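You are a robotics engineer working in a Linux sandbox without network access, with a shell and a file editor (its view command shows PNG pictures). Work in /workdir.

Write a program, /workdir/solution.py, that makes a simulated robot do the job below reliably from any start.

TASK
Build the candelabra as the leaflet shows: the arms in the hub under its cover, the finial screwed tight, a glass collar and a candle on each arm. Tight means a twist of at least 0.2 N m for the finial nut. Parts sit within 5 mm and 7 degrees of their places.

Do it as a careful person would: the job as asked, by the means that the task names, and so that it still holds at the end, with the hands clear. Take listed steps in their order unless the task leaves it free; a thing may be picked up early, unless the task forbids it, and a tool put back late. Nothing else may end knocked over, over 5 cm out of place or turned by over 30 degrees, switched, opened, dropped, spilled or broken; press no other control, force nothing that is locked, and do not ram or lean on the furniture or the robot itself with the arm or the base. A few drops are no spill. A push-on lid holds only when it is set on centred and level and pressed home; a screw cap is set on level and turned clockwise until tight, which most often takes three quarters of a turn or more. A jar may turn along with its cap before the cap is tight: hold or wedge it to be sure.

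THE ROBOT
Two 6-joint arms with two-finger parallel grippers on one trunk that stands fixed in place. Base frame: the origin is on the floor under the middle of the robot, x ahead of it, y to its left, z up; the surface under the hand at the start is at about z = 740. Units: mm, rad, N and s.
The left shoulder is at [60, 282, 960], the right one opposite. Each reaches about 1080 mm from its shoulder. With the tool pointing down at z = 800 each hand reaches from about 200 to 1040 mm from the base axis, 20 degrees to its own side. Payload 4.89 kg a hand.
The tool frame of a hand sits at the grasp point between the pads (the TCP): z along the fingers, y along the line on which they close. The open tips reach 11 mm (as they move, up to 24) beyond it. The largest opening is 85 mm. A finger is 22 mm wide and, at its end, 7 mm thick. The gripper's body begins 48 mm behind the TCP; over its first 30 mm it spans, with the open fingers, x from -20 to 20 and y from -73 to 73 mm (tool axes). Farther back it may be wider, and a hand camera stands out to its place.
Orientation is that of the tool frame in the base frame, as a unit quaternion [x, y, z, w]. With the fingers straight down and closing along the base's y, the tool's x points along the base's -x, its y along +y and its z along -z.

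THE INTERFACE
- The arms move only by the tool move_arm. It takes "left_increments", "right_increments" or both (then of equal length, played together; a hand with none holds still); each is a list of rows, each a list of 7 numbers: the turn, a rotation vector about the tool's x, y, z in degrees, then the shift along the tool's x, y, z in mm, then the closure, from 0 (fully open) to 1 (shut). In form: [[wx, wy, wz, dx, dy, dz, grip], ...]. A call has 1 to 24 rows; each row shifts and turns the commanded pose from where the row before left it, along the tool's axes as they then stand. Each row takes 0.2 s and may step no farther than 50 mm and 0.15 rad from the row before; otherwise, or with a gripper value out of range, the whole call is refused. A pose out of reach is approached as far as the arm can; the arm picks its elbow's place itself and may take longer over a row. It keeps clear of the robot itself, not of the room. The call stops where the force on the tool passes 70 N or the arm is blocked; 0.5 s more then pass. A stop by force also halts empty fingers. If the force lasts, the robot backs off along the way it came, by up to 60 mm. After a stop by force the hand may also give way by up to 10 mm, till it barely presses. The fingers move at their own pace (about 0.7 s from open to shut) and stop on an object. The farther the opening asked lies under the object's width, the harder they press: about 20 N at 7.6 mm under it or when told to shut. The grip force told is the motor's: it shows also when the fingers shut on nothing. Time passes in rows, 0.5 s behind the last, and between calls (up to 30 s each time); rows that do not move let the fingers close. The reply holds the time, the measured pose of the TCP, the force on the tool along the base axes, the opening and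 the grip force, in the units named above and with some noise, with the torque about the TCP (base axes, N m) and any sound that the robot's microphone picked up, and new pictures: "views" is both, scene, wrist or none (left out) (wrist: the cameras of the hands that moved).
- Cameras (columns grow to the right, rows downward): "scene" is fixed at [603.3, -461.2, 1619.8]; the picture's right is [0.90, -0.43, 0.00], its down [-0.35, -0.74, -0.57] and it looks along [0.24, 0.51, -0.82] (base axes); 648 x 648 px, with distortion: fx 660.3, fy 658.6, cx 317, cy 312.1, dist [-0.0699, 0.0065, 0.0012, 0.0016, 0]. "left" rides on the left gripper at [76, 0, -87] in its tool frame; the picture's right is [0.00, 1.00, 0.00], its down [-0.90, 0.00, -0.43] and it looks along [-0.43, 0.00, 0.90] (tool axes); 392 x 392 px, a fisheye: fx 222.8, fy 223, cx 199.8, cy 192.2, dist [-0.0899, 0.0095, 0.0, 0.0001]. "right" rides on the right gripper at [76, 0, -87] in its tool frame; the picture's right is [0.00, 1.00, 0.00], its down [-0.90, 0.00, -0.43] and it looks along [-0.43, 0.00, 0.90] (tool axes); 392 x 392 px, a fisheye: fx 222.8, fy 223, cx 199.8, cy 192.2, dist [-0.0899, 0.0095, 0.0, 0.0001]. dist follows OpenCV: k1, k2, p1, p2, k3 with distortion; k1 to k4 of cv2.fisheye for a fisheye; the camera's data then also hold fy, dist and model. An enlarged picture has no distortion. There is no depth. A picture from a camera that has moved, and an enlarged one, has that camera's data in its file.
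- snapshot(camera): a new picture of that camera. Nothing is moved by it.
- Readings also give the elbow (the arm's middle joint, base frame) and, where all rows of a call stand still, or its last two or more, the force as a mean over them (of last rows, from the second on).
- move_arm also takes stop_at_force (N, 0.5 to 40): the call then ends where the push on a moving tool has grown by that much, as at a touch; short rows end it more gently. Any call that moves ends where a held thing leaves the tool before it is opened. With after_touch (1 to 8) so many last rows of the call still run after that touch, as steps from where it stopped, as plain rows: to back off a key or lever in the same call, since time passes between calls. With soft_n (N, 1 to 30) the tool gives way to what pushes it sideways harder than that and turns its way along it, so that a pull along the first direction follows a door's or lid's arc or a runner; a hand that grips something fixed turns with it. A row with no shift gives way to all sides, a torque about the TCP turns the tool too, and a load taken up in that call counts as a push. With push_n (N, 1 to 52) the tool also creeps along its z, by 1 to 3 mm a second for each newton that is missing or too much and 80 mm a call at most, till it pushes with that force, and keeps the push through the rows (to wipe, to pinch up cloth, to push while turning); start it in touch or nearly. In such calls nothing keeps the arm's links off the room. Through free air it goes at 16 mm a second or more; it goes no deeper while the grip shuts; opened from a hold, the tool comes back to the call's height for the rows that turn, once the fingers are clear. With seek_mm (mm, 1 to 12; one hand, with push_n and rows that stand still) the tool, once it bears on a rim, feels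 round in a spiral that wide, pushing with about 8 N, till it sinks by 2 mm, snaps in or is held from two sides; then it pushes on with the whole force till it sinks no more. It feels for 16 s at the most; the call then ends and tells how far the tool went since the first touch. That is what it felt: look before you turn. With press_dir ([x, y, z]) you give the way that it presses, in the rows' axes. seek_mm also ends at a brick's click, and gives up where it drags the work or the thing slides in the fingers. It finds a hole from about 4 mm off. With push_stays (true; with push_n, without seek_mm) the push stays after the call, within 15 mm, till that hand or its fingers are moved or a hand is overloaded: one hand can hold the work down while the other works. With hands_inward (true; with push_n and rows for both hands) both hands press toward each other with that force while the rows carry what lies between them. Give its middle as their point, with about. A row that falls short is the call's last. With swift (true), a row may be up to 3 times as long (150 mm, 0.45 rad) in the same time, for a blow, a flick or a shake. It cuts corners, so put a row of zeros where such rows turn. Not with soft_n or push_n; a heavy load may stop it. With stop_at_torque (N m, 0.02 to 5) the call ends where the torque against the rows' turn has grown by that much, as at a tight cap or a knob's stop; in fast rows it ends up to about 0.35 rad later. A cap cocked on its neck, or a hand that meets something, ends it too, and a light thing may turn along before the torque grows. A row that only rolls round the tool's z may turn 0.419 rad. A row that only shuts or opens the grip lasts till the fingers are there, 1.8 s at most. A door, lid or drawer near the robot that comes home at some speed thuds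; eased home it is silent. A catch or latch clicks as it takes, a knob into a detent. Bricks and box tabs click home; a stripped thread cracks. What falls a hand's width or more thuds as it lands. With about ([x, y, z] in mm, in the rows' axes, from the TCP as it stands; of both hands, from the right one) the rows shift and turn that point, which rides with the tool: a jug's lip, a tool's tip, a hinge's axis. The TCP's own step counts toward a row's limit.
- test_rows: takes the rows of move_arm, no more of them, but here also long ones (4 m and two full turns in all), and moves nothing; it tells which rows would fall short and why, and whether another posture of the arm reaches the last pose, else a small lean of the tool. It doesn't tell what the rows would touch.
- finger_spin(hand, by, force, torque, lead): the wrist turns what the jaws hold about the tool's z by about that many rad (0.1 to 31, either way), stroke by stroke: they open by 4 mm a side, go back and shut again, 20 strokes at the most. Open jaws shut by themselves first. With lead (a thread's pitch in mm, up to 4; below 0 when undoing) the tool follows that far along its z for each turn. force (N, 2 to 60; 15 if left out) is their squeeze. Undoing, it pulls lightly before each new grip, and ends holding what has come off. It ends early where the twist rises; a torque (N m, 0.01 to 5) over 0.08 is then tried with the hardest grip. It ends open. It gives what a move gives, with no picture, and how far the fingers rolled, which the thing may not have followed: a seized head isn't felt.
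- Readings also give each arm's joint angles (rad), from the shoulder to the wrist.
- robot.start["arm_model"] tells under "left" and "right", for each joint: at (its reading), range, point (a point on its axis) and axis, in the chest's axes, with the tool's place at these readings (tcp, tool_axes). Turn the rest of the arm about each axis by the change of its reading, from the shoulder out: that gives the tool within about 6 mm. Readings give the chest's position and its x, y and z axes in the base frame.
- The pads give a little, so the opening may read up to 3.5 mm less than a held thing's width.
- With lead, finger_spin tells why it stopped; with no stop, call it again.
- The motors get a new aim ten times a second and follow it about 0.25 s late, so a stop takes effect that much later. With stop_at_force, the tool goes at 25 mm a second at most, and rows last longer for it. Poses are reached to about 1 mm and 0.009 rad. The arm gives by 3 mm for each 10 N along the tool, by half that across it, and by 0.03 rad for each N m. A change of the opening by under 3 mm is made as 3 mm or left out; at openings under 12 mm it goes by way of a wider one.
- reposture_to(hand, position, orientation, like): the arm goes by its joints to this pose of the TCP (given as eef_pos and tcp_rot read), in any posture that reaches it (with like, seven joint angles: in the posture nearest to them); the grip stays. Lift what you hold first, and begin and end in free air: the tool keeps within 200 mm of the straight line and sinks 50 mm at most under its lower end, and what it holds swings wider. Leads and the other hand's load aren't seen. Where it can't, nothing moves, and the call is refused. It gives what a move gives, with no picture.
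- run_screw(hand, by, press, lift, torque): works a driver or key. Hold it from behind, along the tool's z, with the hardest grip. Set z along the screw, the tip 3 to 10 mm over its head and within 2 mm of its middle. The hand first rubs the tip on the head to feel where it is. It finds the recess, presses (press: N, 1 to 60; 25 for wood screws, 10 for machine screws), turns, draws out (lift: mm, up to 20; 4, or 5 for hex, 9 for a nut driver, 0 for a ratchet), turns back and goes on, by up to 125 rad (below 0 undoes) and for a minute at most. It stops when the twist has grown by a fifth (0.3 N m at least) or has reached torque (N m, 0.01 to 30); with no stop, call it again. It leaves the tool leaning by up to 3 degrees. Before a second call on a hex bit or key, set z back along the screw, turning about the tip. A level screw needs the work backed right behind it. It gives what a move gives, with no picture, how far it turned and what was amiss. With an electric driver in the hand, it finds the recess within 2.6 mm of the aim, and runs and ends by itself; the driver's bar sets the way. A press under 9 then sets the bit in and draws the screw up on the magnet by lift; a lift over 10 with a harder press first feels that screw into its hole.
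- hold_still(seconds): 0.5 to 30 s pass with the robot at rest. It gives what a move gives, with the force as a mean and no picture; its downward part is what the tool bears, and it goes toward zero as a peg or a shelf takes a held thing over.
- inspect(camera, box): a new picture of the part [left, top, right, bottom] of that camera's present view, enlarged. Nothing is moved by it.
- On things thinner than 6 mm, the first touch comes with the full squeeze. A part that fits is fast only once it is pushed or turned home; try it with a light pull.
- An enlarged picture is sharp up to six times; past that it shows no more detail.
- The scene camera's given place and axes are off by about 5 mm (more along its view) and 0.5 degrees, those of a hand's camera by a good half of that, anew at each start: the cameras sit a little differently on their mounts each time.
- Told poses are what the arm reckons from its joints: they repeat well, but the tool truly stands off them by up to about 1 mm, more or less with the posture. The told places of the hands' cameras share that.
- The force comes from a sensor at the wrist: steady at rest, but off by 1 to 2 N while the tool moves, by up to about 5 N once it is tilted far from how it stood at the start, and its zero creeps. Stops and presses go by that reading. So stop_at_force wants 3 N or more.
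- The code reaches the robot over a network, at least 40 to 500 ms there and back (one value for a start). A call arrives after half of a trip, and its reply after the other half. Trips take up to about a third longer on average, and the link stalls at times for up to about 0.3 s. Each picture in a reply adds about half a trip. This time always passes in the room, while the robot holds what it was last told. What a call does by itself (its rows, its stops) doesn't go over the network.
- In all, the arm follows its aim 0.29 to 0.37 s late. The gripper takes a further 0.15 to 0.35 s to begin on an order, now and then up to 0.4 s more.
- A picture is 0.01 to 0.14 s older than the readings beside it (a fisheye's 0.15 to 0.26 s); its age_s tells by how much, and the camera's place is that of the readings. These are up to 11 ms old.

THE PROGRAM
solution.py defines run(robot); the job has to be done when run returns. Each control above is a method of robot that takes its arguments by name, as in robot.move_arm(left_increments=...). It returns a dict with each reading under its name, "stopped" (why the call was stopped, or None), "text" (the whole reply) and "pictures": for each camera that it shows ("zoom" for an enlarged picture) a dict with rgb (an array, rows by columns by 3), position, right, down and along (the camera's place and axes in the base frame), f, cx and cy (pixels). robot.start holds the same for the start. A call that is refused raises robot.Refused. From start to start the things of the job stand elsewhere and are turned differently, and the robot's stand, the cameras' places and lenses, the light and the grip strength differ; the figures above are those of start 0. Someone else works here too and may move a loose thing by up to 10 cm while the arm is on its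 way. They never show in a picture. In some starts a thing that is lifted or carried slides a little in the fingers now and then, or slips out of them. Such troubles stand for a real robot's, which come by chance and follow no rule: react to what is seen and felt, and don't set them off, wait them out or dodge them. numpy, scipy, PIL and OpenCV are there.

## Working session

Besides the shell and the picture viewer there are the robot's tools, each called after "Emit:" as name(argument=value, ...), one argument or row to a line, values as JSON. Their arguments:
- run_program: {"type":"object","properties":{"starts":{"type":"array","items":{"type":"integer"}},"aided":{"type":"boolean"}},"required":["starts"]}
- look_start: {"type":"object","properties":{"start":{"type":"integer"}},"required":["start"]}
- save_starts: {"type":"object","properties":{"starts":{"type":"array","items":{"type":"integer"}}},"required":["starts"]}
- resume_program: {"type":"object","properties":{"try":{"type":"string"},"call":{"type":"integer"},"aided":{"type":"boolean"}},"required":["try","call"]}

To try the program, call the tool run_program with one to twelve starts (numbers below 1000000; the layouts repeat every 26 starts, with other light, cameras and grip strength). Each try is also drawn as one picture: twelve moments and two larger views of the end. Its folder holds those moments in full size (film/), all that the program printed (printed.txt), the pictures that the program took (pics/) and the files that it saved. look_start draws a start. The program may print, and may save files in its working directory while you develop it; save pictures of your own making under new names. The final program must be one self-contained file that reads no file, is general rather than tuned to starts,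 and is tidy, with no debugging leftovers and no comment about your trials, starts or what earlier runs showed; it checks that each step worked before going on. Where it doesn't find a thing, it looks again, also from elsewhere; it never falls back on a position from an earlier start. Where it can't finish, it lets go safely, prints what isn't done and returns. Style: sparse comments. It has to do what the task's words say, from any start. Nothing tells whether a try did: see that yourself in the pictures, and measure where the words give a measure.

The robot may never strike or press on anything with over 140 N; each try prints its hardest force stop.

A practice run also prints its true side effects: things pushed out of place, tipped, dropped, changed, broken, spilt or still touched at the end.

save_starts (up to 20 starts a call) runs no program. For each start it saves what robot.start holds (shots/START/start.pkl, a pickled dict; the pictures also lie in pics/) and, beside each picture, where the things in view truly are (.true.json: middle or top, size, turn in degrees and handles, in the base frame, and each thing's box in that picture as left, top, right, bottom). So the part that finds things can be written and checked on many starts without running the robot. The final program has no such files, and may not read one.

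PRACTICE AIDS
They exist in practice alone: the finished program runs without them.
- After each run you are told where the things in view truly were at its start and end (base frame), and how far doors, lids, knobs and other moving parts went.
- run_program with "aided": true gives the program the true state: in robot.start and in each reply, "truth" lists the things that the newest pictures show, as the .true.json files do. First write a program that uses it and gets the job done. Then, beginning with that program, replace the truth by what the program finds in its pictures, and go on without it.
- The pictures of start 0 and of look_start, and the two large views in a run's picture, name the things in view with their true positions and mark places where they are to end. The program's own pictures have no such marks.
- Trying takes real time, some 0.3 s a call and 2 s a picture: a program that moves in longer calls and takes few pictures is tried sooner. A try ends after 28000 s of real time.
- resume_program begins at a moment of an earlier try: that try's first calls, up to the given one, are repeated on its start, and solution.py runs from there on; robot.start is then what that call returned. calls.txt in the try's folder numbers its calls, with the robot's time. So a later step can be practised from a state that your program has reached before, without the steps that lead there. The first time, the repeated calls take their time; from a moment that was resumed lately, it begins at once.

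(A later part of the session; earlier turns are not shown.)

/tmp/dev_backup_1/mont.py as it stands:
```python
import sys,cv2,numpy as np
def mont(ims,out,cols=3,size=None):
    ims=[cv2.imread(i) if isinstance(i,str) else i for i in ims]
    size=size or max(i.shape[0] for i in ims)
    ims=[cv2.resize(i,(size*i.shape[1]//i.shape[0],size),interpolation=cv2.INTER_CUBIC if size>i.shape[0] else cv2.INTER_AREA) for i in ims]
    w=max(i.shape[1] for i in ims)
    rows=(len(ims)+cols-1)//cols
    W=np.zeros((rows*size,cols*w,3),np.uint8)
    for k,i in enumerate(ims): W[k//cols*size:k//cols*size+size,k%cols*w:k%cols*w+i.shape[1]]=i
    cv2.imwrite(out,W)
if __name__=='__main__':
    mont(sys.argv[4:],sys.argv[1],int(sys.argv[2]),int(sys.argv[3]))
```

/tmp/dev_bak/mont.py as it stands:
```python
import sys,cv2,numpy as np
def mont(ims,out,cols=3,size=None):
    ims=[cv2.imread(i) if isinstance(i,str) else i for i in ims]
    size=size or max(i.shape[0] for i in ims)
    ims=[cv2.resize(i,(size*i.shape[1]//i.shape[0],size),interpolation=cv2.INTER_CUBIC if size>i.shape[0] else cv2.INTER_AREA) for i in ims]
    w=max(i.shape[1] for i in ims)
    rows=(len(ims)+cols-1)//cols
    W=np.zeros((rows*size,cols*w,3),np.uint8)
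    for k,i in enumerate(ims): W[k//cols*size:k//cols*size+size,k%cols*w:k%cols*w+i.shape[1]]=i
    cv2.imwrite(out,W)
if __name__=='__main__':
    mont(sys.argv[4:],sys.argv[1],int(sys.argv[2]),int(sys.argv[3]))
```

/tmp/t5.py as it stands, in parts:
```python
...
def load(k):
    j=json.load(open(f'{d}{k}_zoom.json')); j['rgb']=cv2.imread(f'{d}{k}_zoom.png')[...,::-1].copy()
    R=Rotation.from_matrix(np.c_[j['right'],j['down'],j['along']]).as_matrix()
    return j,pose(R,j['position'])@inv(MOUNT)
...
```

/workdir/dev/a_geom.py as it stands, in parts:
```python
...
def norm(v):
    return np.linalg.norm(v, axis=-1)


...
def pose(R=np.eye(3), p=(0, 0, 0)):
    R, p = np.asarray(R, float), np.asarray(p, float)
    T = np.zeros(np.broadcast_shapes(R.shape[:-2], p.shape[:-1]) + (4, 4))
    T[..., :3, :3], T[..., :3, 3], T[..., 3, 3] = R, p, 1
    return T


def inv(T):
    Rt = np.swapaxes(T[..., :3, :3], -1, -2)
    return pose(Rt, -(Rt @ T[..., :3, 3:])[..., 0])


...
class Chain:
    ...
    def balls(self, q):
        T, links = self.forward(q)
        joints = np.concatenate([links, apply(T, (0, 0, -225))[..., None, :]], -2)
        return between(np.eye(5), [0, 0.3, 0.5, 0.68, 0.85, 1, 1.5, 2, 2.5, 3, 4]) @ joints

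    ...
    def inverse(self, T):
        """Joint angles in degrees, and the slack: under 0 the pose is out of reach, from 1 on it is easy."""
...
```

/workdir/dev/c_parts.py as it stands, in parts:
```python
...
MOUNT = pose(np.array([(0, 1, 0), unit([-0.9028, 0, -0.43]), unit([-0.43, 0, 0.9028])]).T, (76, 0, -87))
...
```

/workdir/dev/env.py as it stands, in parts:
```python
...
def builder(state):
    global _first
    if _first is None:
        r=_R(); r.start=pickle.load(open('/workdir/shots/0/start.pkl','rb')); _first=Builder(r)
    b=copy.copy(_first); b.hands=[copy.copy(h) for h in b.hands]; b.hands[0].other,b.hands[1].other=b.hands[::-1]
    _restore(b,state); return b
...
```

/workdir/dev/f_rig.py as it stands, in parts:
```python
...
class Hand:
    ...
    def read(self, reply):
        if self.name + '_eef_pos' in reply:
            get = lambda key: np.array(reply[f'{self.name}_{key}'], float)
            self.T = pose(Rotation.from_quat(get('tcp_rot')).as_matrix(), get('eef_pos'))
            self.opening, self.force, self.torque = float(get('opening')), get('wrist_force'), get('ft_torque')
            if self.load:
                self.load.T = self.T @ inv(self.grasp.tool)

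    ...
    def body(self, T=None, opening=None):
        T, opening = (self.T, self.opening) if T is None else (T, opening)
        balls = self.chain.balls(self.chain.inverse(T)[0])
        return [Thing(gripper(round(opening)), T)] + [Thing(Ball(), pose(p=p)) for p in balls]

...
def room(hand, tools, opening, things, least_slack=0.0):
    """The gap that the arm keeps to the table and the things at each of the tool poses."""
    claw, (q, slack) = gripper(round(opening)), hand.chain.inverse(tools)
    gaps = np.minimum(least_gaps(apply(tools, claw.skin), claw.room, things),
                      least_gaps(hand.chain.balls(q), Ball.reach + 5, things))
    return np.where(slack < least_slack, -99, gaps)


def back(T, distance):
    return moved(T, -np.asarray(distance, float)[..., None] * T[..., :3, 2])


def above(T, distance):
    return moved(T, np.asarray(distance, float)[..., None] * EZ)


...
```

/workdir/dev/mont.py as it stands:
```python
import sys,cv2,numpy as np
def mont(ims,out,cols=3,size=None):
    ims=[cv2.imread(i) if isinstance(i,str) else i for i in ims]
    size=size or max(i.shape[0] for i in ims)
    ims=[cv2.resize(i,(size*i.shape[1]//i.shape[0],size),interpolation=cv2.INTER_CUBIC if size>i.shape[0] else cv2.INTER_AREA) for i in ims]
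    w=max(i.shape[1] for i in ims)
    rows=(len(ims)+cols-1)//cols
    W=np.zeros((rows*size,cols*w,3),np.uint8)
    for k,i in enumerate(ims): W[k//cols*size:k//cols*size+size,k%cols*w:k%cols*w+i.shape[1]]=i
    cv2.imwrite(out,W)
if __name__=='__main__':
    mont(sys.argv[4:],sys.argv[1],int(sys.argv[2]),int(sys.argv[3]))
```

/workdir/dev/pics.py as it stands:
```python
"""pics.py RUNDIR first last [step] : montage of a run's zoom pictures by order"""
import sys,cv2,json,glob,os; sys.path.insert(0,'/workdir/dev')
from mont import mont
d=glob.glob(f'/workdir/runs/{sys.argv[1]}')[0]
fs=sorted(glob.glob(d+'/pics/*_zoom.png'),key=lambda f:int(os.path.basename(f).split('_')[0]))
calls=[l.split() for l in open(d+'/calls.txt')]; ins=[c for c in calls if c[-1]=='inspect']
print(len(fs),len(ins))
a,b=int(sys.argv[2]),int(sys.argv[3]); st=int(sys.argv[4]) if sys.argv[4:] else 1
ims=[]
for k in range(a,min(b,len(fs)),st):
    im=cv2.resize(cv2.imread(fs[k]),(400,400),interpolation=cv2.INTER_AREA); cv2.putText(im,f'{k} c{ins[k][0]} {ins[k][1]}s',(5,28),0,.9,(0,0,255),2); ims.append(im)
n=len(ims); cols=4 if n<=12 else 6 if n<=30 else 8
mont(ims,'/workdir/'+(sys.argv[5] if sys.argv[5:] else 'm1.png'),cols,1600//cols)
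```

View /workdir/m1.png

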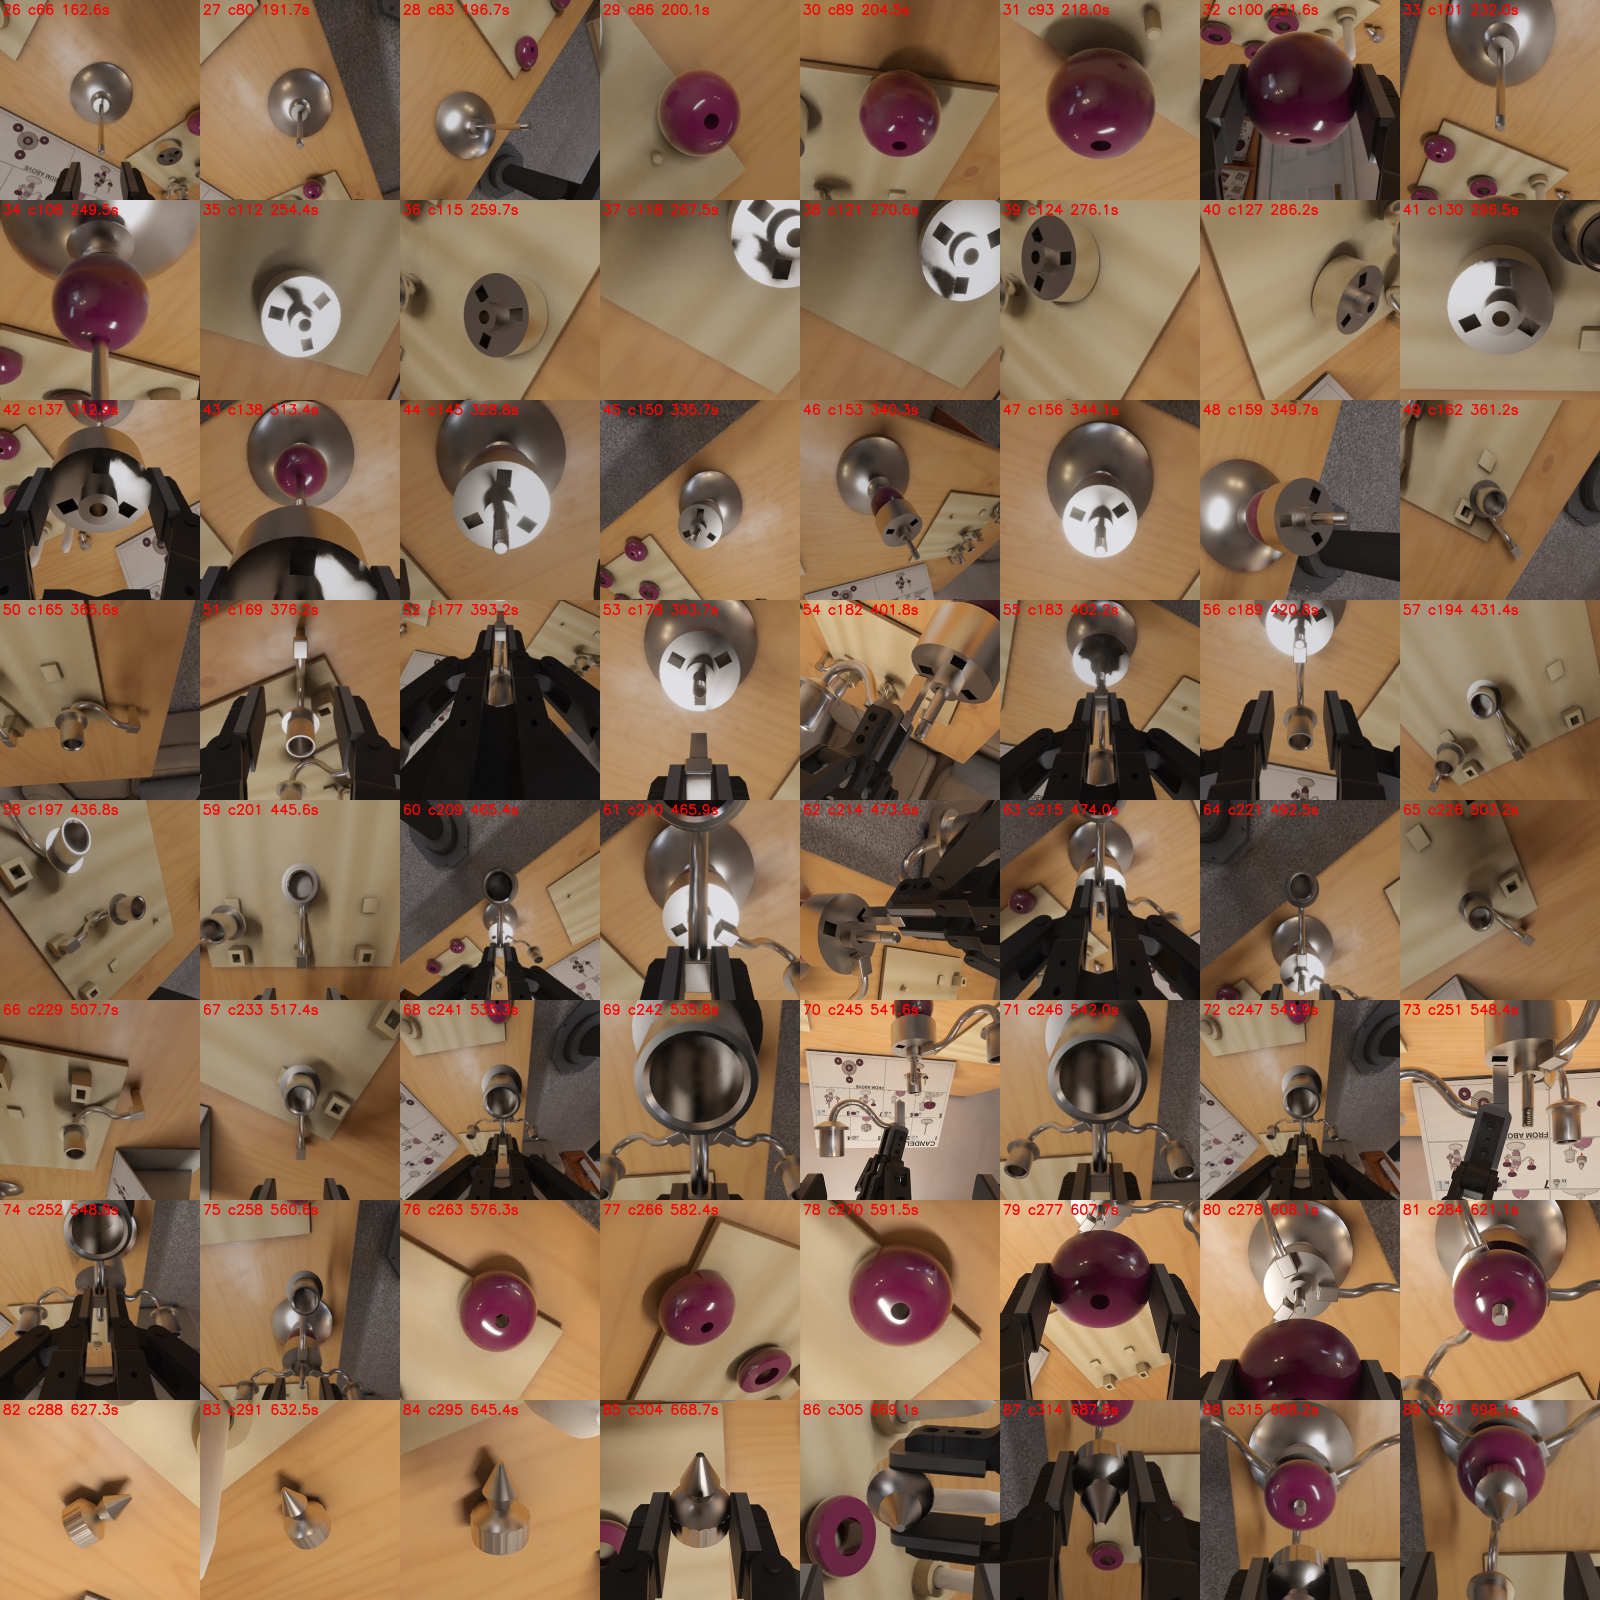

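```bash
cd /workdir && python3 dev/pics.py 037_start1021 113 143 1 m1.png; awk 'NR>=440{printf "%s:%s%s ", $1,$2,substr($4,1,1)}' runs/037_start1021/calls.txt; python3 - <<'E'
import json,glob,os
fs=sorted(glob.glob('/workdir/runs/037_start1021/pics/*_zoom.json'),key=lambda f:int(os.path.basename(f).split('_')[0]))
for k in range(113,143):
    j=json.load(open(fs[k])); print(k,j['position'],j['along'],j['right'])
E
```

```text
143 143
440:1087.3i 441:1089.4m 442:1090.8m 443:1092.0h 444:1092.3i 445:1092.7i 446:1094.6m 447:1099.6m 448:1101.2m 449:1102.9m 450:1104.2h 451:1104.4i 452:1107.4m 453:1109.5m 454:1112.1m 455:1113.3h 456:1113.6i 457:1117.1m 458:1118.3h 459:1118.6i 460:1121.8m 461:1123.6m 462:1124.8h 463:1125.1i 464:1126.8m 465:1129.3m 466:1131.0m 467:1133.6m 468:1139.5m 469:1141.2m 470:1142.5h 471:1142.8i 472:1143.2i 473:1145.3m 474:1150.9m 475:1152.2h 476:1152.5i 477:1152.8i 478:1154.7m 479:1159.9m 480:1161.5m 481:1163.1m 482:1164.8h 483:1166.0m 484:1167.1m 485:1168.9h 486:1170.0m 487:1171.2m 488:1173.0h 489:1174.2m 490:1175.4m 491:1180.4m 492:1183.3m 493:1184.5h 494:1184.8i 495:1187.7m 496:1189.0h 497:1189.2i 498:1193.3m 499:1194.5h 500:1194.8i 501:1197.8m 502:1199.0h 503:1199.3i 504:1203.3m 505:1205.3m 506:1209.4m 507:1210.7h 508:1210.9i 509:1213.8m 510:1215.0h 511:1215.2i 512:1218.8m 513:1221.2m 514:1222.4h 515:1222.7i 516:1224.3m 517:1226.9m 518:1228.7m 519:1231.3m 520:1236.1m 521:1237.3h 522:1237.6i 523:1238.0i 524:1240.2m 525:1244.4m 526:1245.7h 527:1245.9i 528:1246.3i 529:1250.9m 530:1256.1m 531:1257.7m 532:1259.4m 533:1260.7h 534:1260.9i 535:1264.7m 536:1268.0m 537:1271.7m 538:1273.0h 539:1273.2i 540:1276.7m 541:1277.9h 542:1278.2i 543:1282.0m 113 [849.4, -235.2, 937.2] [0.3994, 0.7699, -0.4978] [-0.3933, 0.6342, 0.6656]
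114 [745.6, -147.6, 923.5] [0.714, 0.4116, -0.5664] [-0.5005, 0.8657, -0.0018]
115 [694.7, 80.2, 1078.8] [0.6175, 0.5186, -0.5913] [-0.6392, 0.769, 0.0069]
116 [534.3, 238.6, 979.1] [0.9407, -0.3393, -0.0077] [0.3393, 0.9407, 0.0008]
117 [694.7, 80.2, 1078.7] [0.6175, 0.5186, -0.5913] [-0.6392, 0.769, 0.0069]
118 [694.7, 80.1, 1078.7] [0.6175, 0.5186, -0.5914] [-0.6392, 0.769, 0.0069]
119 [534.1, 238.8, 978.9] [0.9377, -0.3472, -0.0073] [0.3472, 0.9378, 0.001]
120 [692.9, 79.7, 1012.4] [0.6138, 0.519, -0.5949] [-0.6325, 0.7742, 0.0229]
121 [668.9, 54.9, 1050.7] [0.6059, 0.5278, -0.5953] [-0.6391, 0.7685, 0.031]
122 [809.4, -171.4, 1002.6] [0.5743, 0.2038, -0.7929] [-0.3401, 0.9404, -0.0045]
123 [795.7, -3.1, 940.8] [0.4616, -0.7957, -0.3922] [0.8652, 0.5014, 0.001]
124 [817.9, -44.8, 958.6] [0.3404, -0.5577, -0.757] [0.8531, 0.5219, -0.0008]
125 [518.5, 229.6, 1098.5] [0.5513, -0.3899, -0.7376] [0.5715, 0.8206, -0.0065]
126 [518.5, 229.6, 1098.5] [0.5513, -0.3899, -0.7376] [0.5715, 0.8206, -0.0066]
127 [798.2, 239.2, 961.1] [-0.9842, -0.087, -0.1542] [-0.0797, -0.5604, 0.8244]
128 [520.1, 228.9, 1033.5] [0.5542, -0.3864, -0.7373] [0.5719, 0.8203, -0.0]
129 [765.8, 44.6, 1128.5] [-0.3393, 0.4792, -0.8094] [-0.9151, -0.3674, 0.1661]
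130 [801.5, 308.4, 1038.5] [-0.6277, -0.479, -0.6136] [-0.3216, -0.5583, 0.7648]
131 [679.6, 171.4, 1117.0] [-0.4731, 0.2566, -0.8429] [-0.8092, -0.5047, 0.3006]
132 [575.2, 6.5, 1053.2] [0.1656, 0.9107, -0.3783] [-0.984, 0.1782, -0.0018]
133 [811.7, -246.6, 1000.7] [0.5708, 0.2051, -0.7952] [-0.3399, 0.9405, -0.0015]
134 [797.9, -77.0, 938.3] [0.5807, -0.7017, -0.4127] [0.5893, 0.7121, -0.3815]
135 [842.0, -156.1, 985.7] [0.2218, -0.3679, -0.903] [0.8544, 0.5197, -0.002]
136 [618.2, 45.1, 1128.6] [0.3433, -0.2132, -0.9147] [0.5861, 0.8096, 0.0313]
137 [618.2, 45.1, 1128.6] [0.3433, -0.2131, -0.9147] [0.5861, 0.8096, 0.0313]
138 [639.0, 213.0, 960.1] [0.1759, -0.9843, -0.0098] [0.9844, 0.176, -0.0006]
139 [616.2, 47.6, 1063.4] [0.3464, -0.2079, -0.9147] [0.5858, 0.8096, 0.0379]
140 [620.0, 38.3, 1112.0] [0.3286, -0.1747, -0.9281] [0.5817, 0.8117, 0.0532]
141 [607.1, 176.5, 1191.6] [0.4654, -0.3906, -0.7943] [0.6423, 0.7665, -0.0005]
142 [570.9, -88.9, 1102.5] [0.5809, 0.7011, -0.4135] [-0.5875, 0.7128, 0.3831]
```

View /workdir/m1.png

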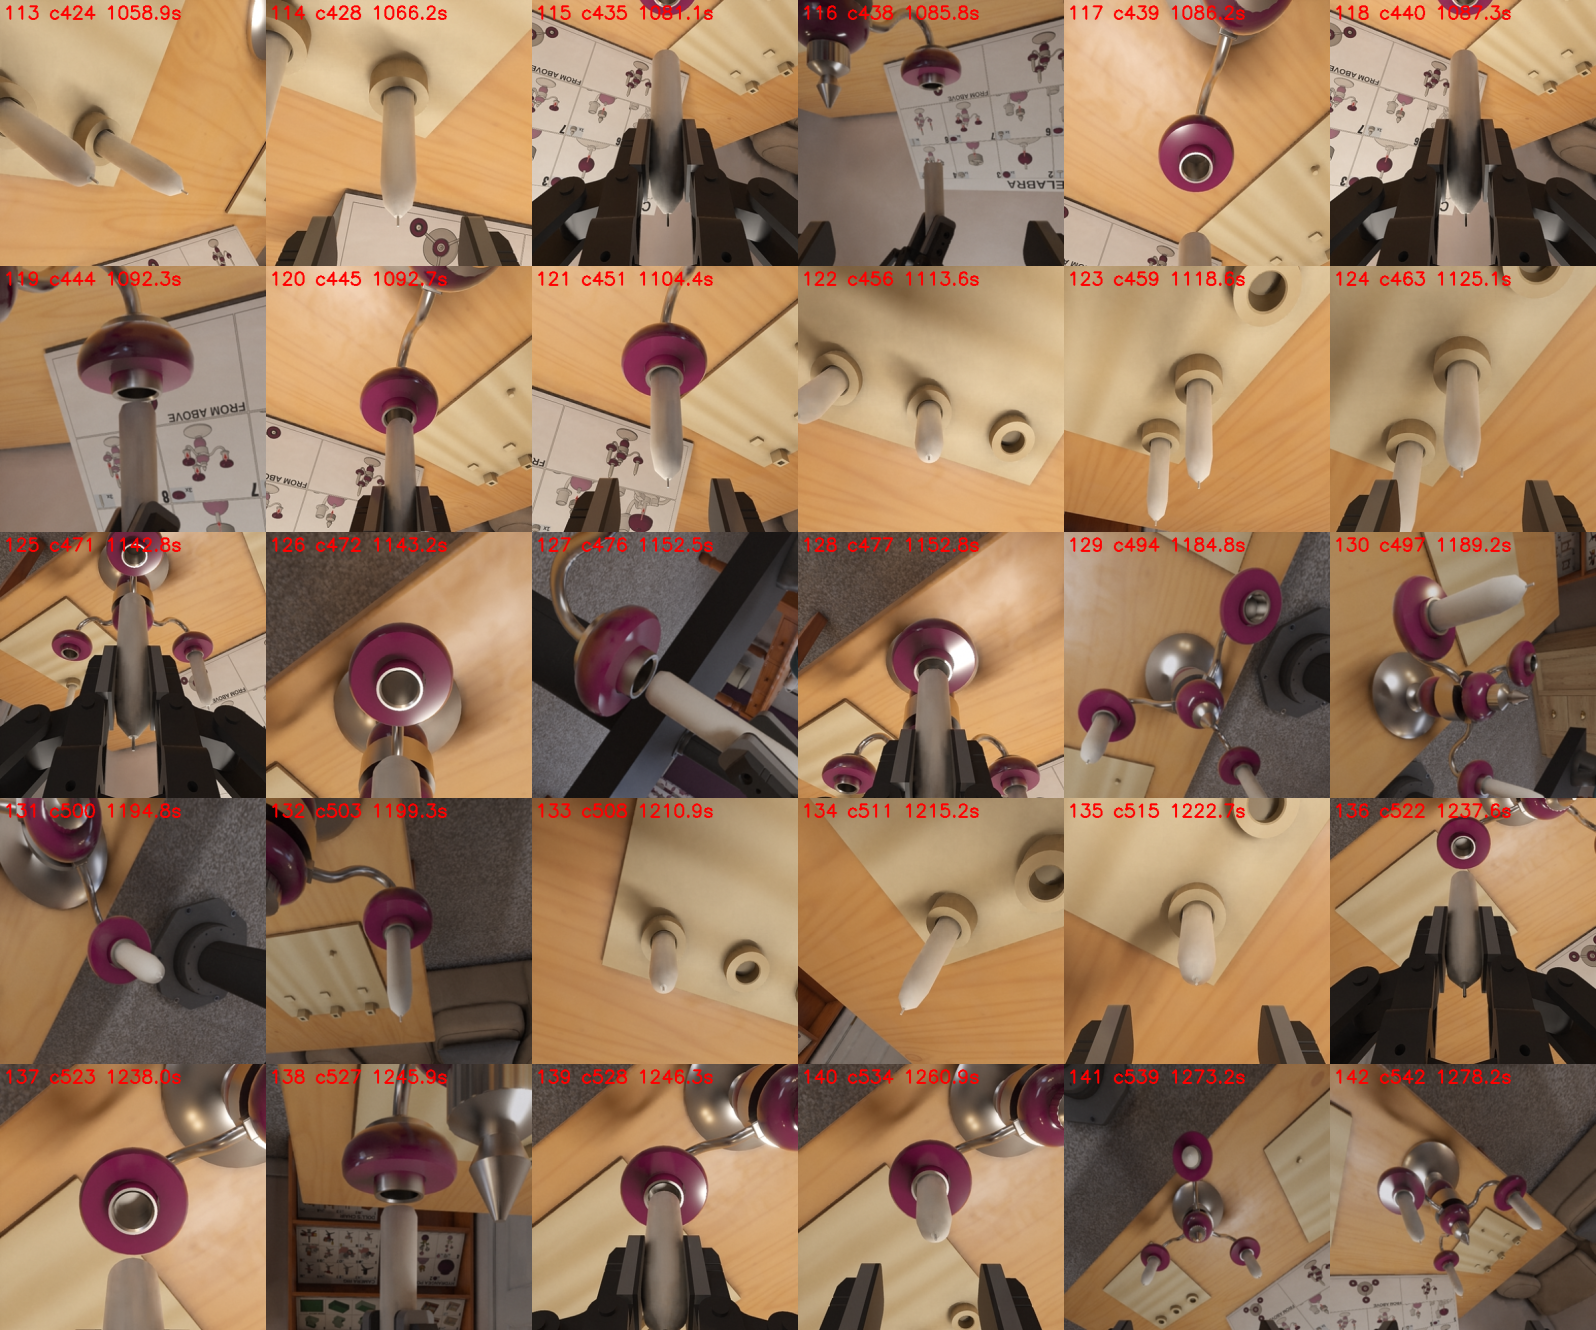

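```bash
cd /workdir && cat > /tmp/t7.py <<'E'
exec(open('/workdir/dev/env.py').read())
fs=sorted(glob.glob('/workdir/runs/037_start1021/pics/*_zoom.json'),key=lambda f:int(os.path.basename(f).split('_')[0]))
b=builder(dict(count=0,table=np.array([(602.,-520),(1040,735)]),things=[],built=[],hands=[]))
def load(k):
    j=json.load(open(fs[k]))
    R=Rotation.from_matrix(np.c_[j['right'],j['down'],j['along']]).as_matrix()
    return pose(R,j['position'])@inv(MOUNT)
L,R=b.hands
L.T=load(127); T0=above(load(128),-29)
print(L.T,L.joints); print(T0)
for d in (0,25,50,75):
    R.T=back(T0,d); q,s=R.chain.inverse(R.T)
    A=R.chain.balls(q); B=L.chain.balls(L.joints); D=norm(A[:,None]-B)
    print(d,q,s,D.min(),np.unravel_index(D.argmin(),D.shape),room(R,R.T[None],40,L.body()))
print(A,B)
E
python3 /tmp/t7.py; python3 dev/pics.py 037_start1019 48 112 1 m1.png
```

```text
[[  0.57  -0.08  -0.82 683.8 ]
 [ -0.71  -0.56  -0.43 255.22]
 [ -0.43   0.82  -0.37 960.94]
 [  0.     0.     0.     1.  ]] [ -5.25  63.79  26.9   24.25  69.15 126.11]
[[ -0.78   0.57   0.24 600.61]
 [  0.55   0.82  -0.17 172.76]
 [ -0.29   0.    -0.96 943.58]
 [  0.     0.     0.     1.  ]]
0 [ 42.95  45.48  57.71 106.89 106.64  77.29] 1.8251060208728587 254.36729632471503 (np.int64(9), np.int64(1)) [25.]
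25 [ 43.47  44.64  55.6  103.78 106.67  77.84] 1.6824387528085958 254.13562082228657 (np.int64(10), np.int64(1)) [25.]
50 [ 43.99  44.    53.16 100.54 106.7   78.38] 1.5238578078313525 255.03287004948493 (np.int64(10), np.int64(1)) [25.]
75 [ 44.52  43.57  50.36  97.16 106.73  78.93] 1.3498731283956023 258.35753490197635 (np.int64(10), np.int64(1)) [25.]
[[ 269.07 -214.6  1267.91]
 [ 352.72 -132.34 1259.85]
 [ 408.49  -77.5  1254.48]
 [ 458.68  -28.14 1249.64]
 [ 506.08   18.48 1245.08]
 [ 547.91   59.61 1241.05]
 [ 500.58  107.73 1241.05]
 [ 453.25  155.86 1241.05]
 [ 488.85  190.86 1243.86]
 [ 524.44  225.87 1246.67]
 [ 528.52  223.02 1230.42]] [[ 439.9   454.88 1147.72]
 [ 557.    465.63 1146.29]
 [ 635.06  472.8  1145.34]
 [ 705.32  479.26 1144.49]
 [ 771.68  485.35 1143.68]
 [ 830.23  490.73 1142.97]
 [ 836.4   423.51 1142.97]
 [ 842.58  356.29 1142.97]
 [ 862.47  358.12 1097.14]
 [ 882.37  359.95 1051.3 ]
 [ 868.42  352.59 1044.96]]
160 160
```

View /workdir/m1.png

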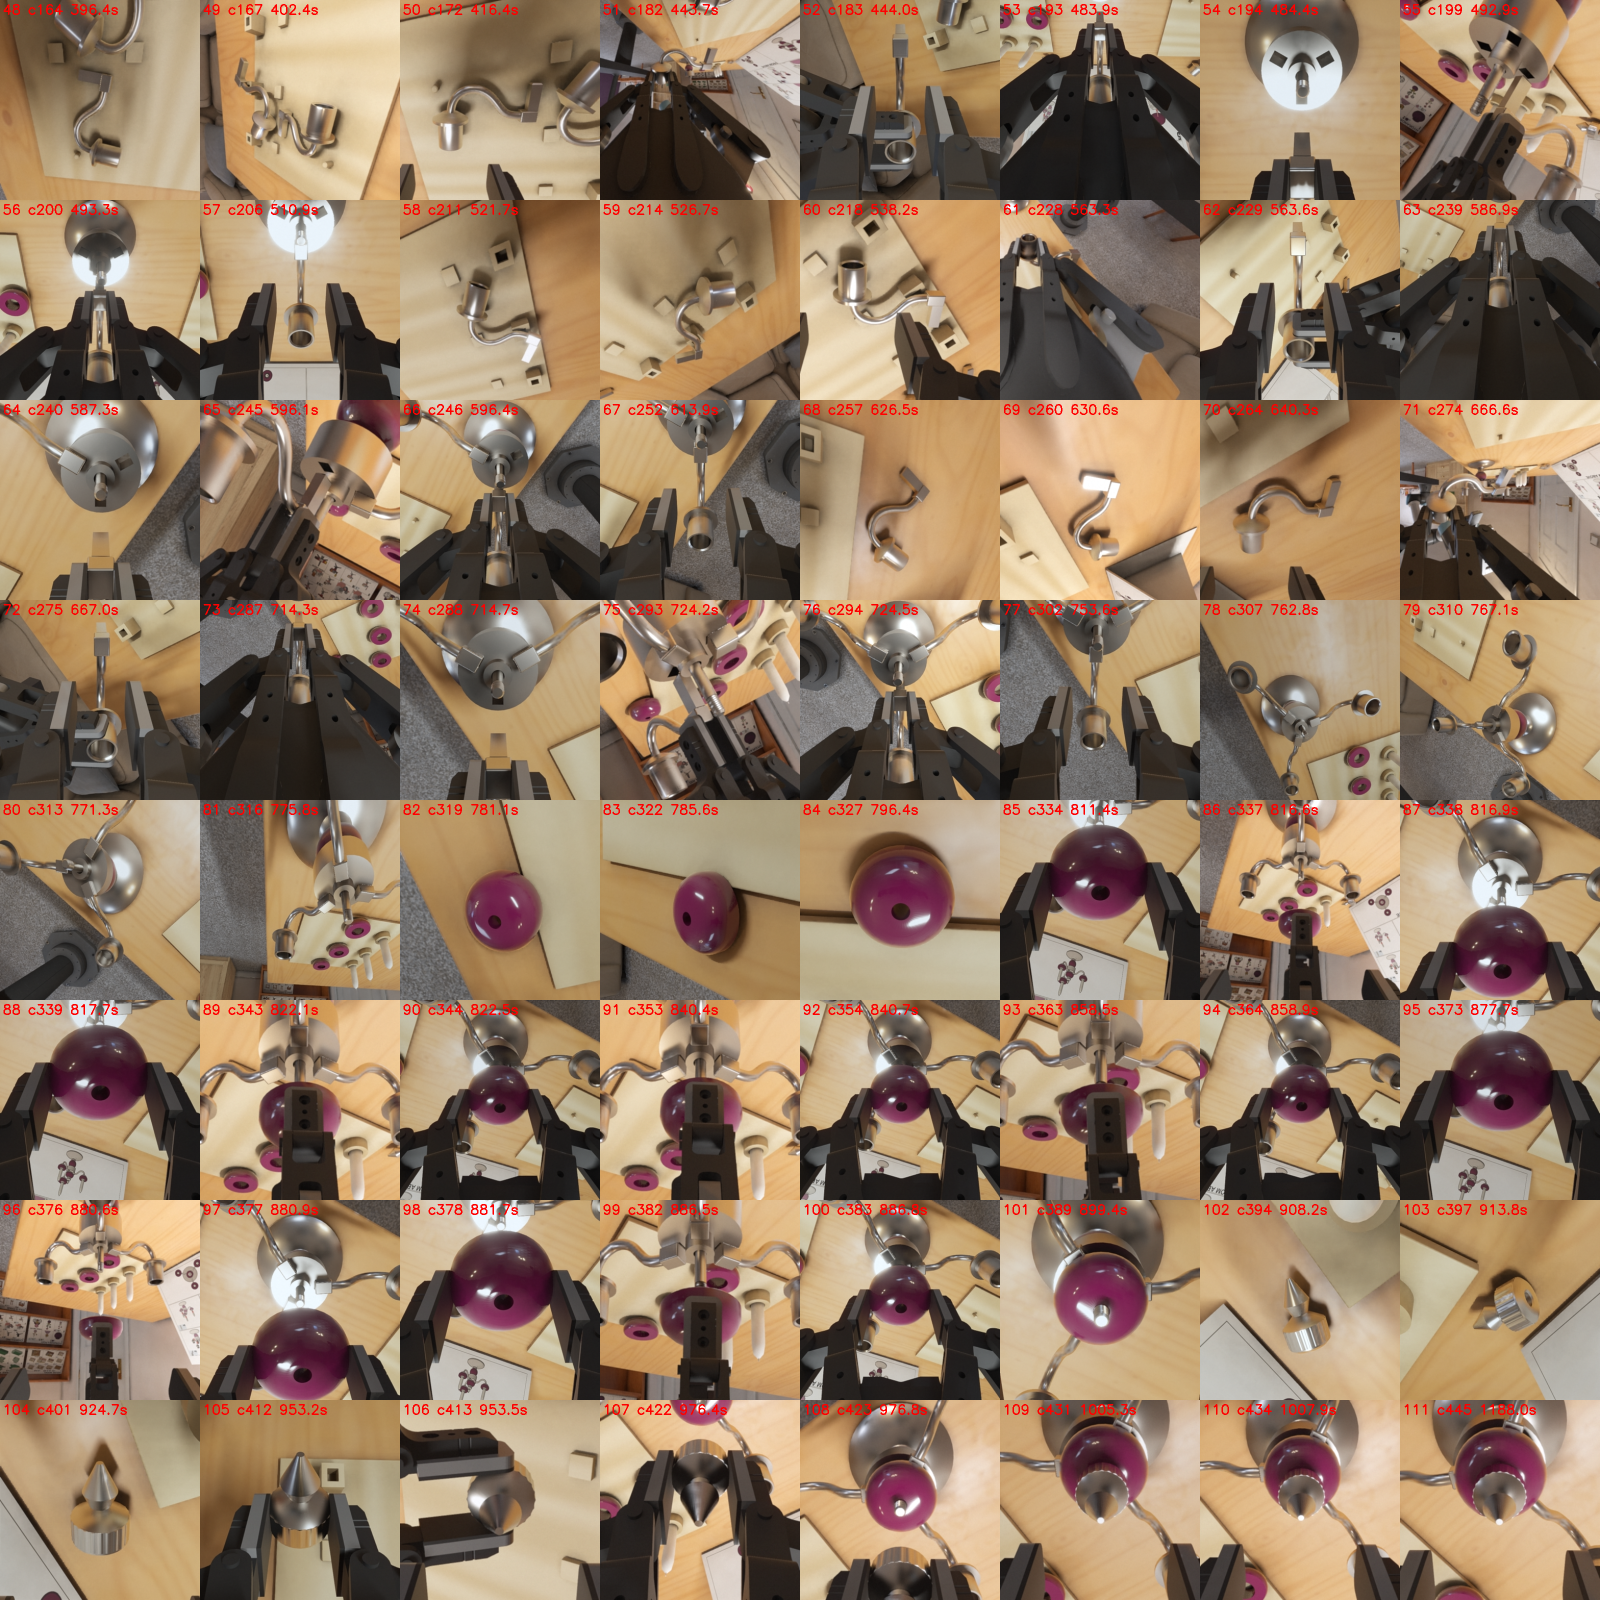

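```bash
cd /workdir && python3 dev/pics.py 037_start1019 89 101 1 m1.png; awk 'NR>=334 && NR<=390{printf "%s:%s%s ", $1,$2,substr($4,1,1)}' runs/037_start1019/calls.txt; python3 - <<'E'
import json,glob,os
fs=sorted(glob.glob('/workdir/runs/037_start1019/pics/*_zoom.json'),key=lambda f:int(os.path.basename(f).split('_')[0]))
print()
for k in range(85,102):
    j=json.load(open(fs[k])); print(k,j['position'],j['along'],j['right'])
E
cat > solution.py <<'E'
def run(robot):
    s = robot.start
    print({k: s.get(k) for k in ('right_eef_pos', 'left_eef_pos', 'right_joint angles', 'left_joint angles', 'right_opening')})
    g = 1 - s['right_opening'] / 85
    rows = [[0, 0, 0, 0, 0, -25, g]] * 3
    print(robot.test_rows(right_increments=rows)['text'])
    r = robot.move_arm(right_increments=rows, views='both')
    print(r['text'])
    print(robot.test_rows(right_increments=[[0, 0, 0, 0, 0, -5, g]] * 5)['text'])
    print(robot.test_rows(left_increments=[[0, 0, 0, 0, 0, -15, 0]] * 5)['text'])
    r = robot.move_arm(left_increments=[[0, 0, 0, 0, 0, -15, 0]] * 4)
    print(r['text'])
    print(robot.test_rows(right_increments=[[0, 0, 0, 0, 0, -15, g]] * 5)['text'])
E
```

```text
160 160
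334:811.4i 335:815.2m 336:816.4h 337:816.6i 338:816.9i 339:817.7i 340:819.4m 341:820.8m 342:822.0h 343:822.1i 344:822.5i 345:825.2m 346:830.1m 347:832.2m 348:834.0m 349:836.6m 350:837.6m 351:839.0m 352:840.2h 353:840.4i 354:840.7i 355:843.4m 356:847.2m 357:850.0m 358:851.9m 359:854.5m 360:855.5m 361:857.1m 362:858.3h 363:858.5i 364:858.9i 365:861.5m 366:865.9m 367:868.1m 368:870.0m 369:872.6m 370:874.3m 371:876.3m 372:877.5h 373:877.7i 374:879.2m 375:880.4h 376:880.6i 377:880.9i 378:881.7i 379:883.7m 380:885.1m 381:886.3h 382:886.5i 383:886.8i 384:889.7m 385:895.0m 386:896.6m 387:898.0m 388:899.2h 389:899.4i 390:903.0m 
85 [622.3, -116.7, 1081.2] [0.3855, 0.1931, -0.9022] [-0.4443, 0.8959, 0.002]
86 [582.3, 97.9, 1077.7] [0.4572, -0.8031, -0.3822] [0.8683, 0.496, -0.0034]
87 [622.3, -116.8, 1081.2] [0.3855, 0.1931, -0.9022] [-0.4442, 0.8959, 0.002]
88 [622.3, -116.8, 1081.2] [0.3855, 0.1931, -0.9023] [-0.4442, 0.8959, 0.002]
89 [585.3, 100.7, 1078.8] [0.4604, -0.8012, -0.3822] [0.8682, 0.4963, 0.0056]
90 [624.6, -116.6, 1023.8] [0.3728, 0.208, -0.9042] [-0.4404, 0.8974, 0.0248]
91 [585.8, 99.9, 1077.6] [0.4603, -0.8012, -0.3823] [0.8682, 0.4961, 0.0058]
92 [623.2, -115.0, 1021.6] [0.3863, 0.1946, -0.9016] [-0.4471, 0.8945, 0.0016]
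93 [569.5, 127.5, 1031.5] [0.4896, -0.8524, -0.1835] [0.8674, 0.4976, 0.0032]
94 [628.5, -112.6, 1025.3] [0.3435, 0.1764, -0.9224] [-0.4547, 0.8907, 0.0011]
95 [622.2, -114.1, 1086.0] [0.3922, 0.1913, -0.8998] [-0.4456, 0.8952, -0.0039]
96 [569.6, 127.4, 1031.5] [0.4893, -0.8526, -0.1835] [0.8676, 0.4972, 0.0033]
97 [622.1, -114.1, 1086.0] [0.3922, 0.1913, -0.8998] [-0.4456, 0.8952, -0.0039]
98 [622.2, -114.1, 1086.0] [0.3922, 0.1913, -0.8998] [-0.4456, 0.8952, -0.0039]
99 [570.7, 127.9, 1031.5] [0.4894, -0.8526, -0.1832] [0.8676, 0.4973, 0.0029]
100 [622.3, -116.8, 1022.9] [0.3896, 0.2107, -0.8965] [-0.4485, 0.8936, 0.0151]
101 [625.3, -116.2, 1059.1] [0.3753, 0.2027, -0.9044] [-0.4475, 0.8941, 0.0146]
```

View /workdir/m1.png

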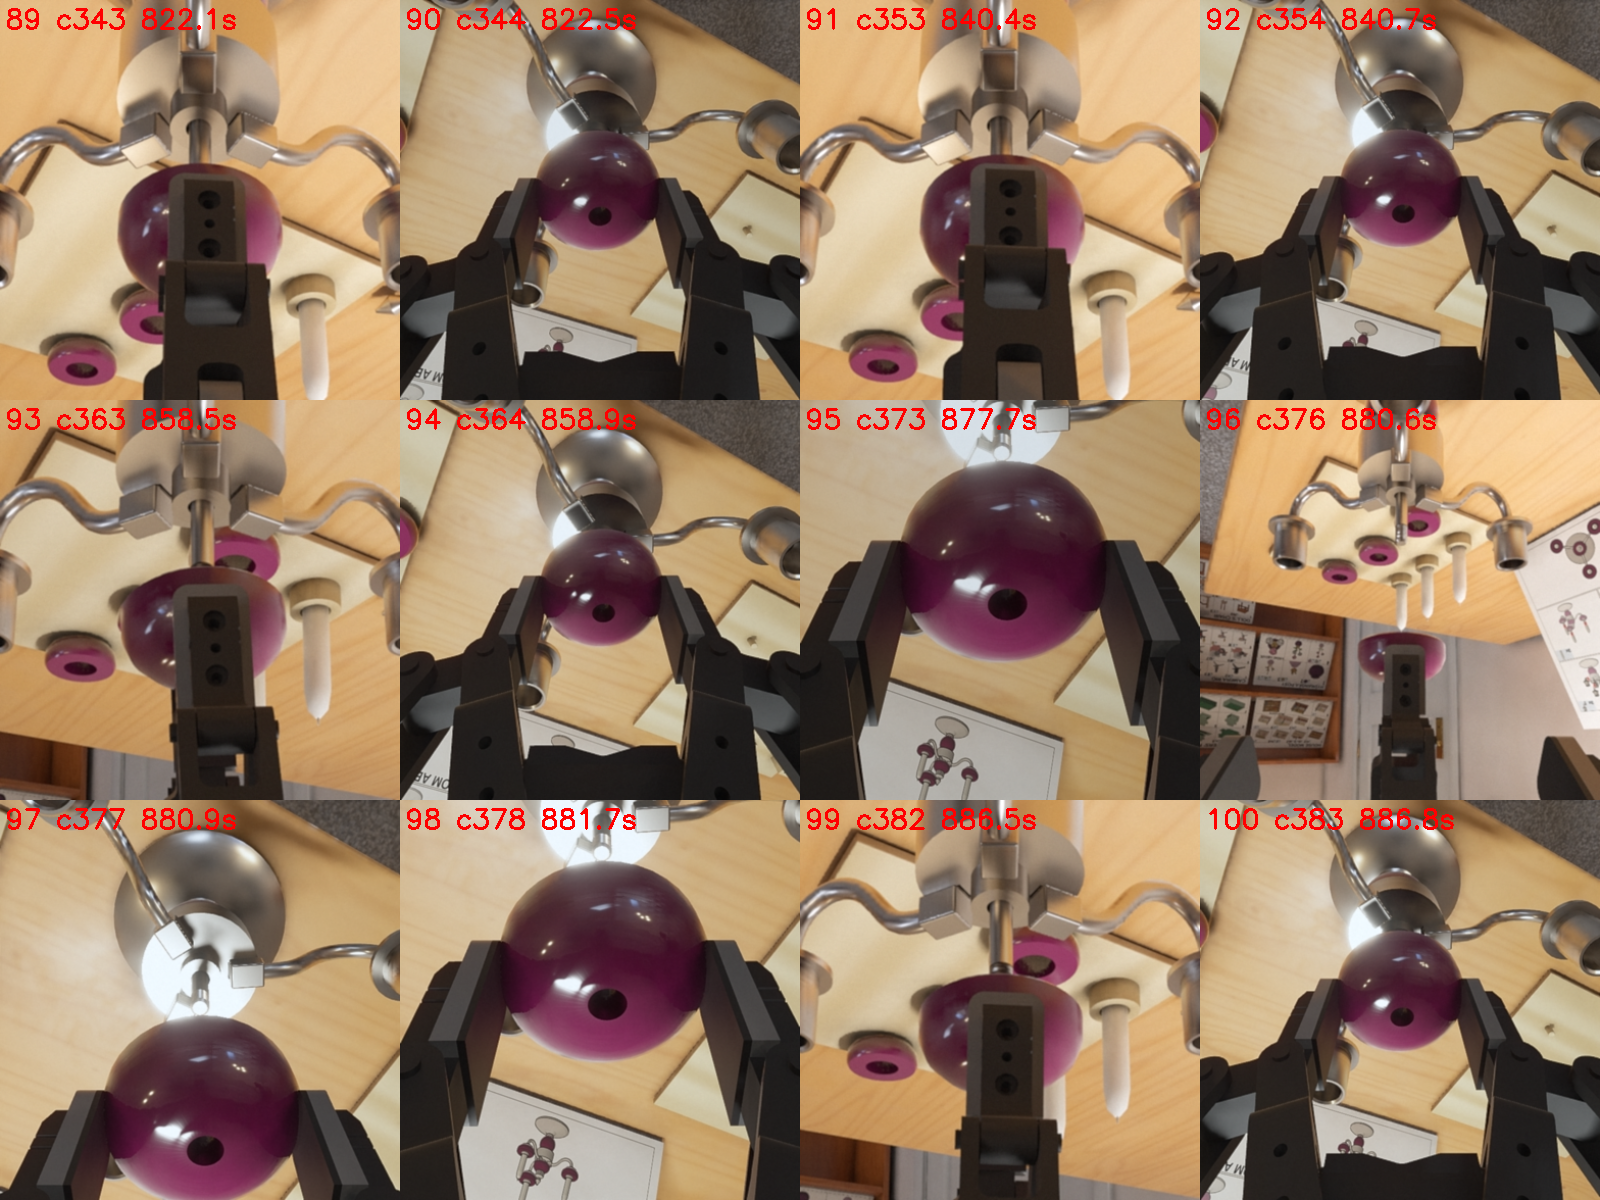

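Emit:
resume_program(
  try="037_start1021",
  call=480,
)

```text
start 1021: the program ran to its end; ended at 1166 s after 6 calls; force stops 0; side effects: none; picture: runs/038_start1021/film.png
truly, at the start (base frame, mm): candelabra foot middle [861.0, 119.0, 821.0], turned 76.0 degrees; glass bead middle [752.0, 287.0, 771.0], turned -98.0 degrees; hub cover middle [678.0, -85.0, 759.0], turned 114.0 degrees; arm hub middle [841.0, 321.0, 769.0], turned -146.0 degrees; candelabra arm middle [689.0, 492.0, 777.0], turned -27.0 degrees; glass collar middle [694.0, -234.0, 758.0], turned 85.0 degrees; short candle middle [877.0, -71.0, 795.0], turned -89.0 degrees; candelabra arm middle [809.0, 453.0, 784.0], turned -90.0 degrees; glass collar middle [787.0, -138.0, 758.0], turned -168.0 degrees; short candle middle [879.0, -146.0, 795.0], turned -89.0 degrees; candelabra arm middle [914.0, 469.0, 777.0], turned -153.0 degrees; glass collar middle [787.0, -256.0, 758.0], turned -175.0 degrees; short candle middle [880.0, -221.0, 795.0], turned -89.0 degrees; finial nut middle [955.0, -88.0, 753.0], turned 164.0 degrees; parts board middle [794.0, -148.0, 752.0], turned -89.0 degrees
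truly, at the end (base frame, mm): candelabra foot middle [686.0, 110.0, 821.0], turned 92.0 degrees; glass bead middle [686.0, 110.0, 803.0], turned -113.0 degrees; hub cover middle [686.0, 110.0, 878.0], turned 129.0 degrees; arm hub middle [686.0, 110.0, 847.0], turned 174.0 degrees; candelabra arm middle [746.0, 138.0, 861.0], turned 24.0 degrees; glass collar middle [777.0, 151.0, 874.0], turned 79.0 degrees; candelabra arm middle [633.0, 149.0, 861.0], turned 144.0 degrees; glass collar middle [605.0, 169.0, 874.0], turned -143.0 degrees; short candle middle [604.0, 169.0, 917.0], turned -65.0 degrees; candelabra arm middle [680.0, 44.0, 861.0], turned -96.0 degrees; glass collar middle [677.0, 11.0, 874.0], turned -152.0 degrees; short candle middle [880.0, -221.0, 795.0], turned -89.0 degrees; finial nut middle [686.0, 110.0, 910.0], turned -10.0 degrees; parts board middle [809.0, 401.0, 754.0], turned -90.0 degrees; leaflet middle [1088.0, 178.0, 873.0], turned -81.0 degrees
[0.79, -0.249, -0.395, 0.398]
left_wrist_force: [-1.4, 0.2, 2.1]
left_ft_torque: [0.08, -0.31, 0.15]
left_opening: 84.8
left_grip_force: 0.0
left_joint angles: [-0.091, 1.119, 0.0, 0.457, 0.415, 1.206, 2.201]
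left_elbow: [441.0, 448.0, 1145.7]
right_eef_pos: [585.8, 182.6, 1007.5]
right_tcp_rot: [0.292, 0.945, -0.047, 0.136]
right_wrist_force: [-0.8, -0.8, -1.0]
right_ft_torque: [0.1, -0.12, 0.04]
right_opening: 35.9
right_grip_force: 0.2
right_joint angles: [0.77, 0.766, 0.0, 0.885, 1.702, 1.854, 1.363]
right_elbow: [267.1, -209.9, 1266.0]
right hand out of reach, approached as far as the arm can: row 3 (row 3: the arm would meet the other arm; short by 8.0 mm and 0.0 rad)
right joints allow a turn about the tool's z of: [1.571, 0.0]
chest position: [0.1, -0.0, 960.1]
chest axes: [[1.0, 0.0, 0.0], [0.0, 1.0, 0.0], [0.0, 0.0, 1.0]]
right hand would fall short: row 1, 2, 3, 4, 5 (row 1: the arm would meet the other arm; short by 5.0 mm and 0.0 rad; no clear posture reaches the last pose from here; it does with the tool turned by [0.506, 0.105, 0.105] rad about the base axes)
left hand would fall short: row 1, 2, 3, 4, 5 (row 1: the arm would meet the other arm; short by 15.0 mm and 0.0 rad; no clear posture reaches the last pose from here; it does with the tool turned by [-0.035, -0.297, 0.436] rad about the base axes)
time_s: 1165.2
left_eef_pos: [684.2, 255.3, 961.8]
left_tcp_rot: [0.79, -0.249, -0.395, 0.398]
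left_wrist_force: [-1.3, 0.3, 2.0]
left_ft_torque: [0.07, -0.29, 0.15]
left_opening: 84.8
left_grip_force: 0.0
left_joint angles: [-0.091, 1.119, 0.0, 0.457, 0.415, 1.206, 2.201]
left_elbow: [441.0, 448.0, 1145.7]
left hand out of reach, approached as far as the arm can: row 1 (row 1: the arm would meet the other arm; short by 15.0 mm and 0.0 rad)
right_eef_pos: [585.9, 182.6, 1007.3]
right_tcp_rot: [0.292, 0.945, -0.047, 0.136]
right_wrist_force: [-0.8, -0.7, -1.1]
right_ft_torque: [0.09, -0.12, 0.03]
right_opening: 35.9
right_grip_force: 0.1
right_joint angles: [0.77, 0.766, 0.0, 0.885, 1.702, 1.854, 1.363]
right_elbow: [267.1, -209.9, 1266.0]
left joints allow a turn about the tool's z of: [5.236, -0.698]
chest position: [0.1, -0.0, 960.1]
chest axes: [[1.0, 0.0, 0.0], [0.0, 1.0, 0.0], [0.0, 0.0, 1.0]]
right hand would fall short: row 1, 2, 3, 4, 5 (row 1: the arm would meet the other arm; short by 15.0 mm and 0.0 rad; no clear posture reaches the last pose from here; it does with the tool turned by [0.506, 0.105, 0.105] rad about the base axes)
```

```bash
cd /workdir && cp dev/final_037.txt solution.py && python3 dev/pics.py 037_start101 88 136 1 m1.png
```

```text
184 184
```

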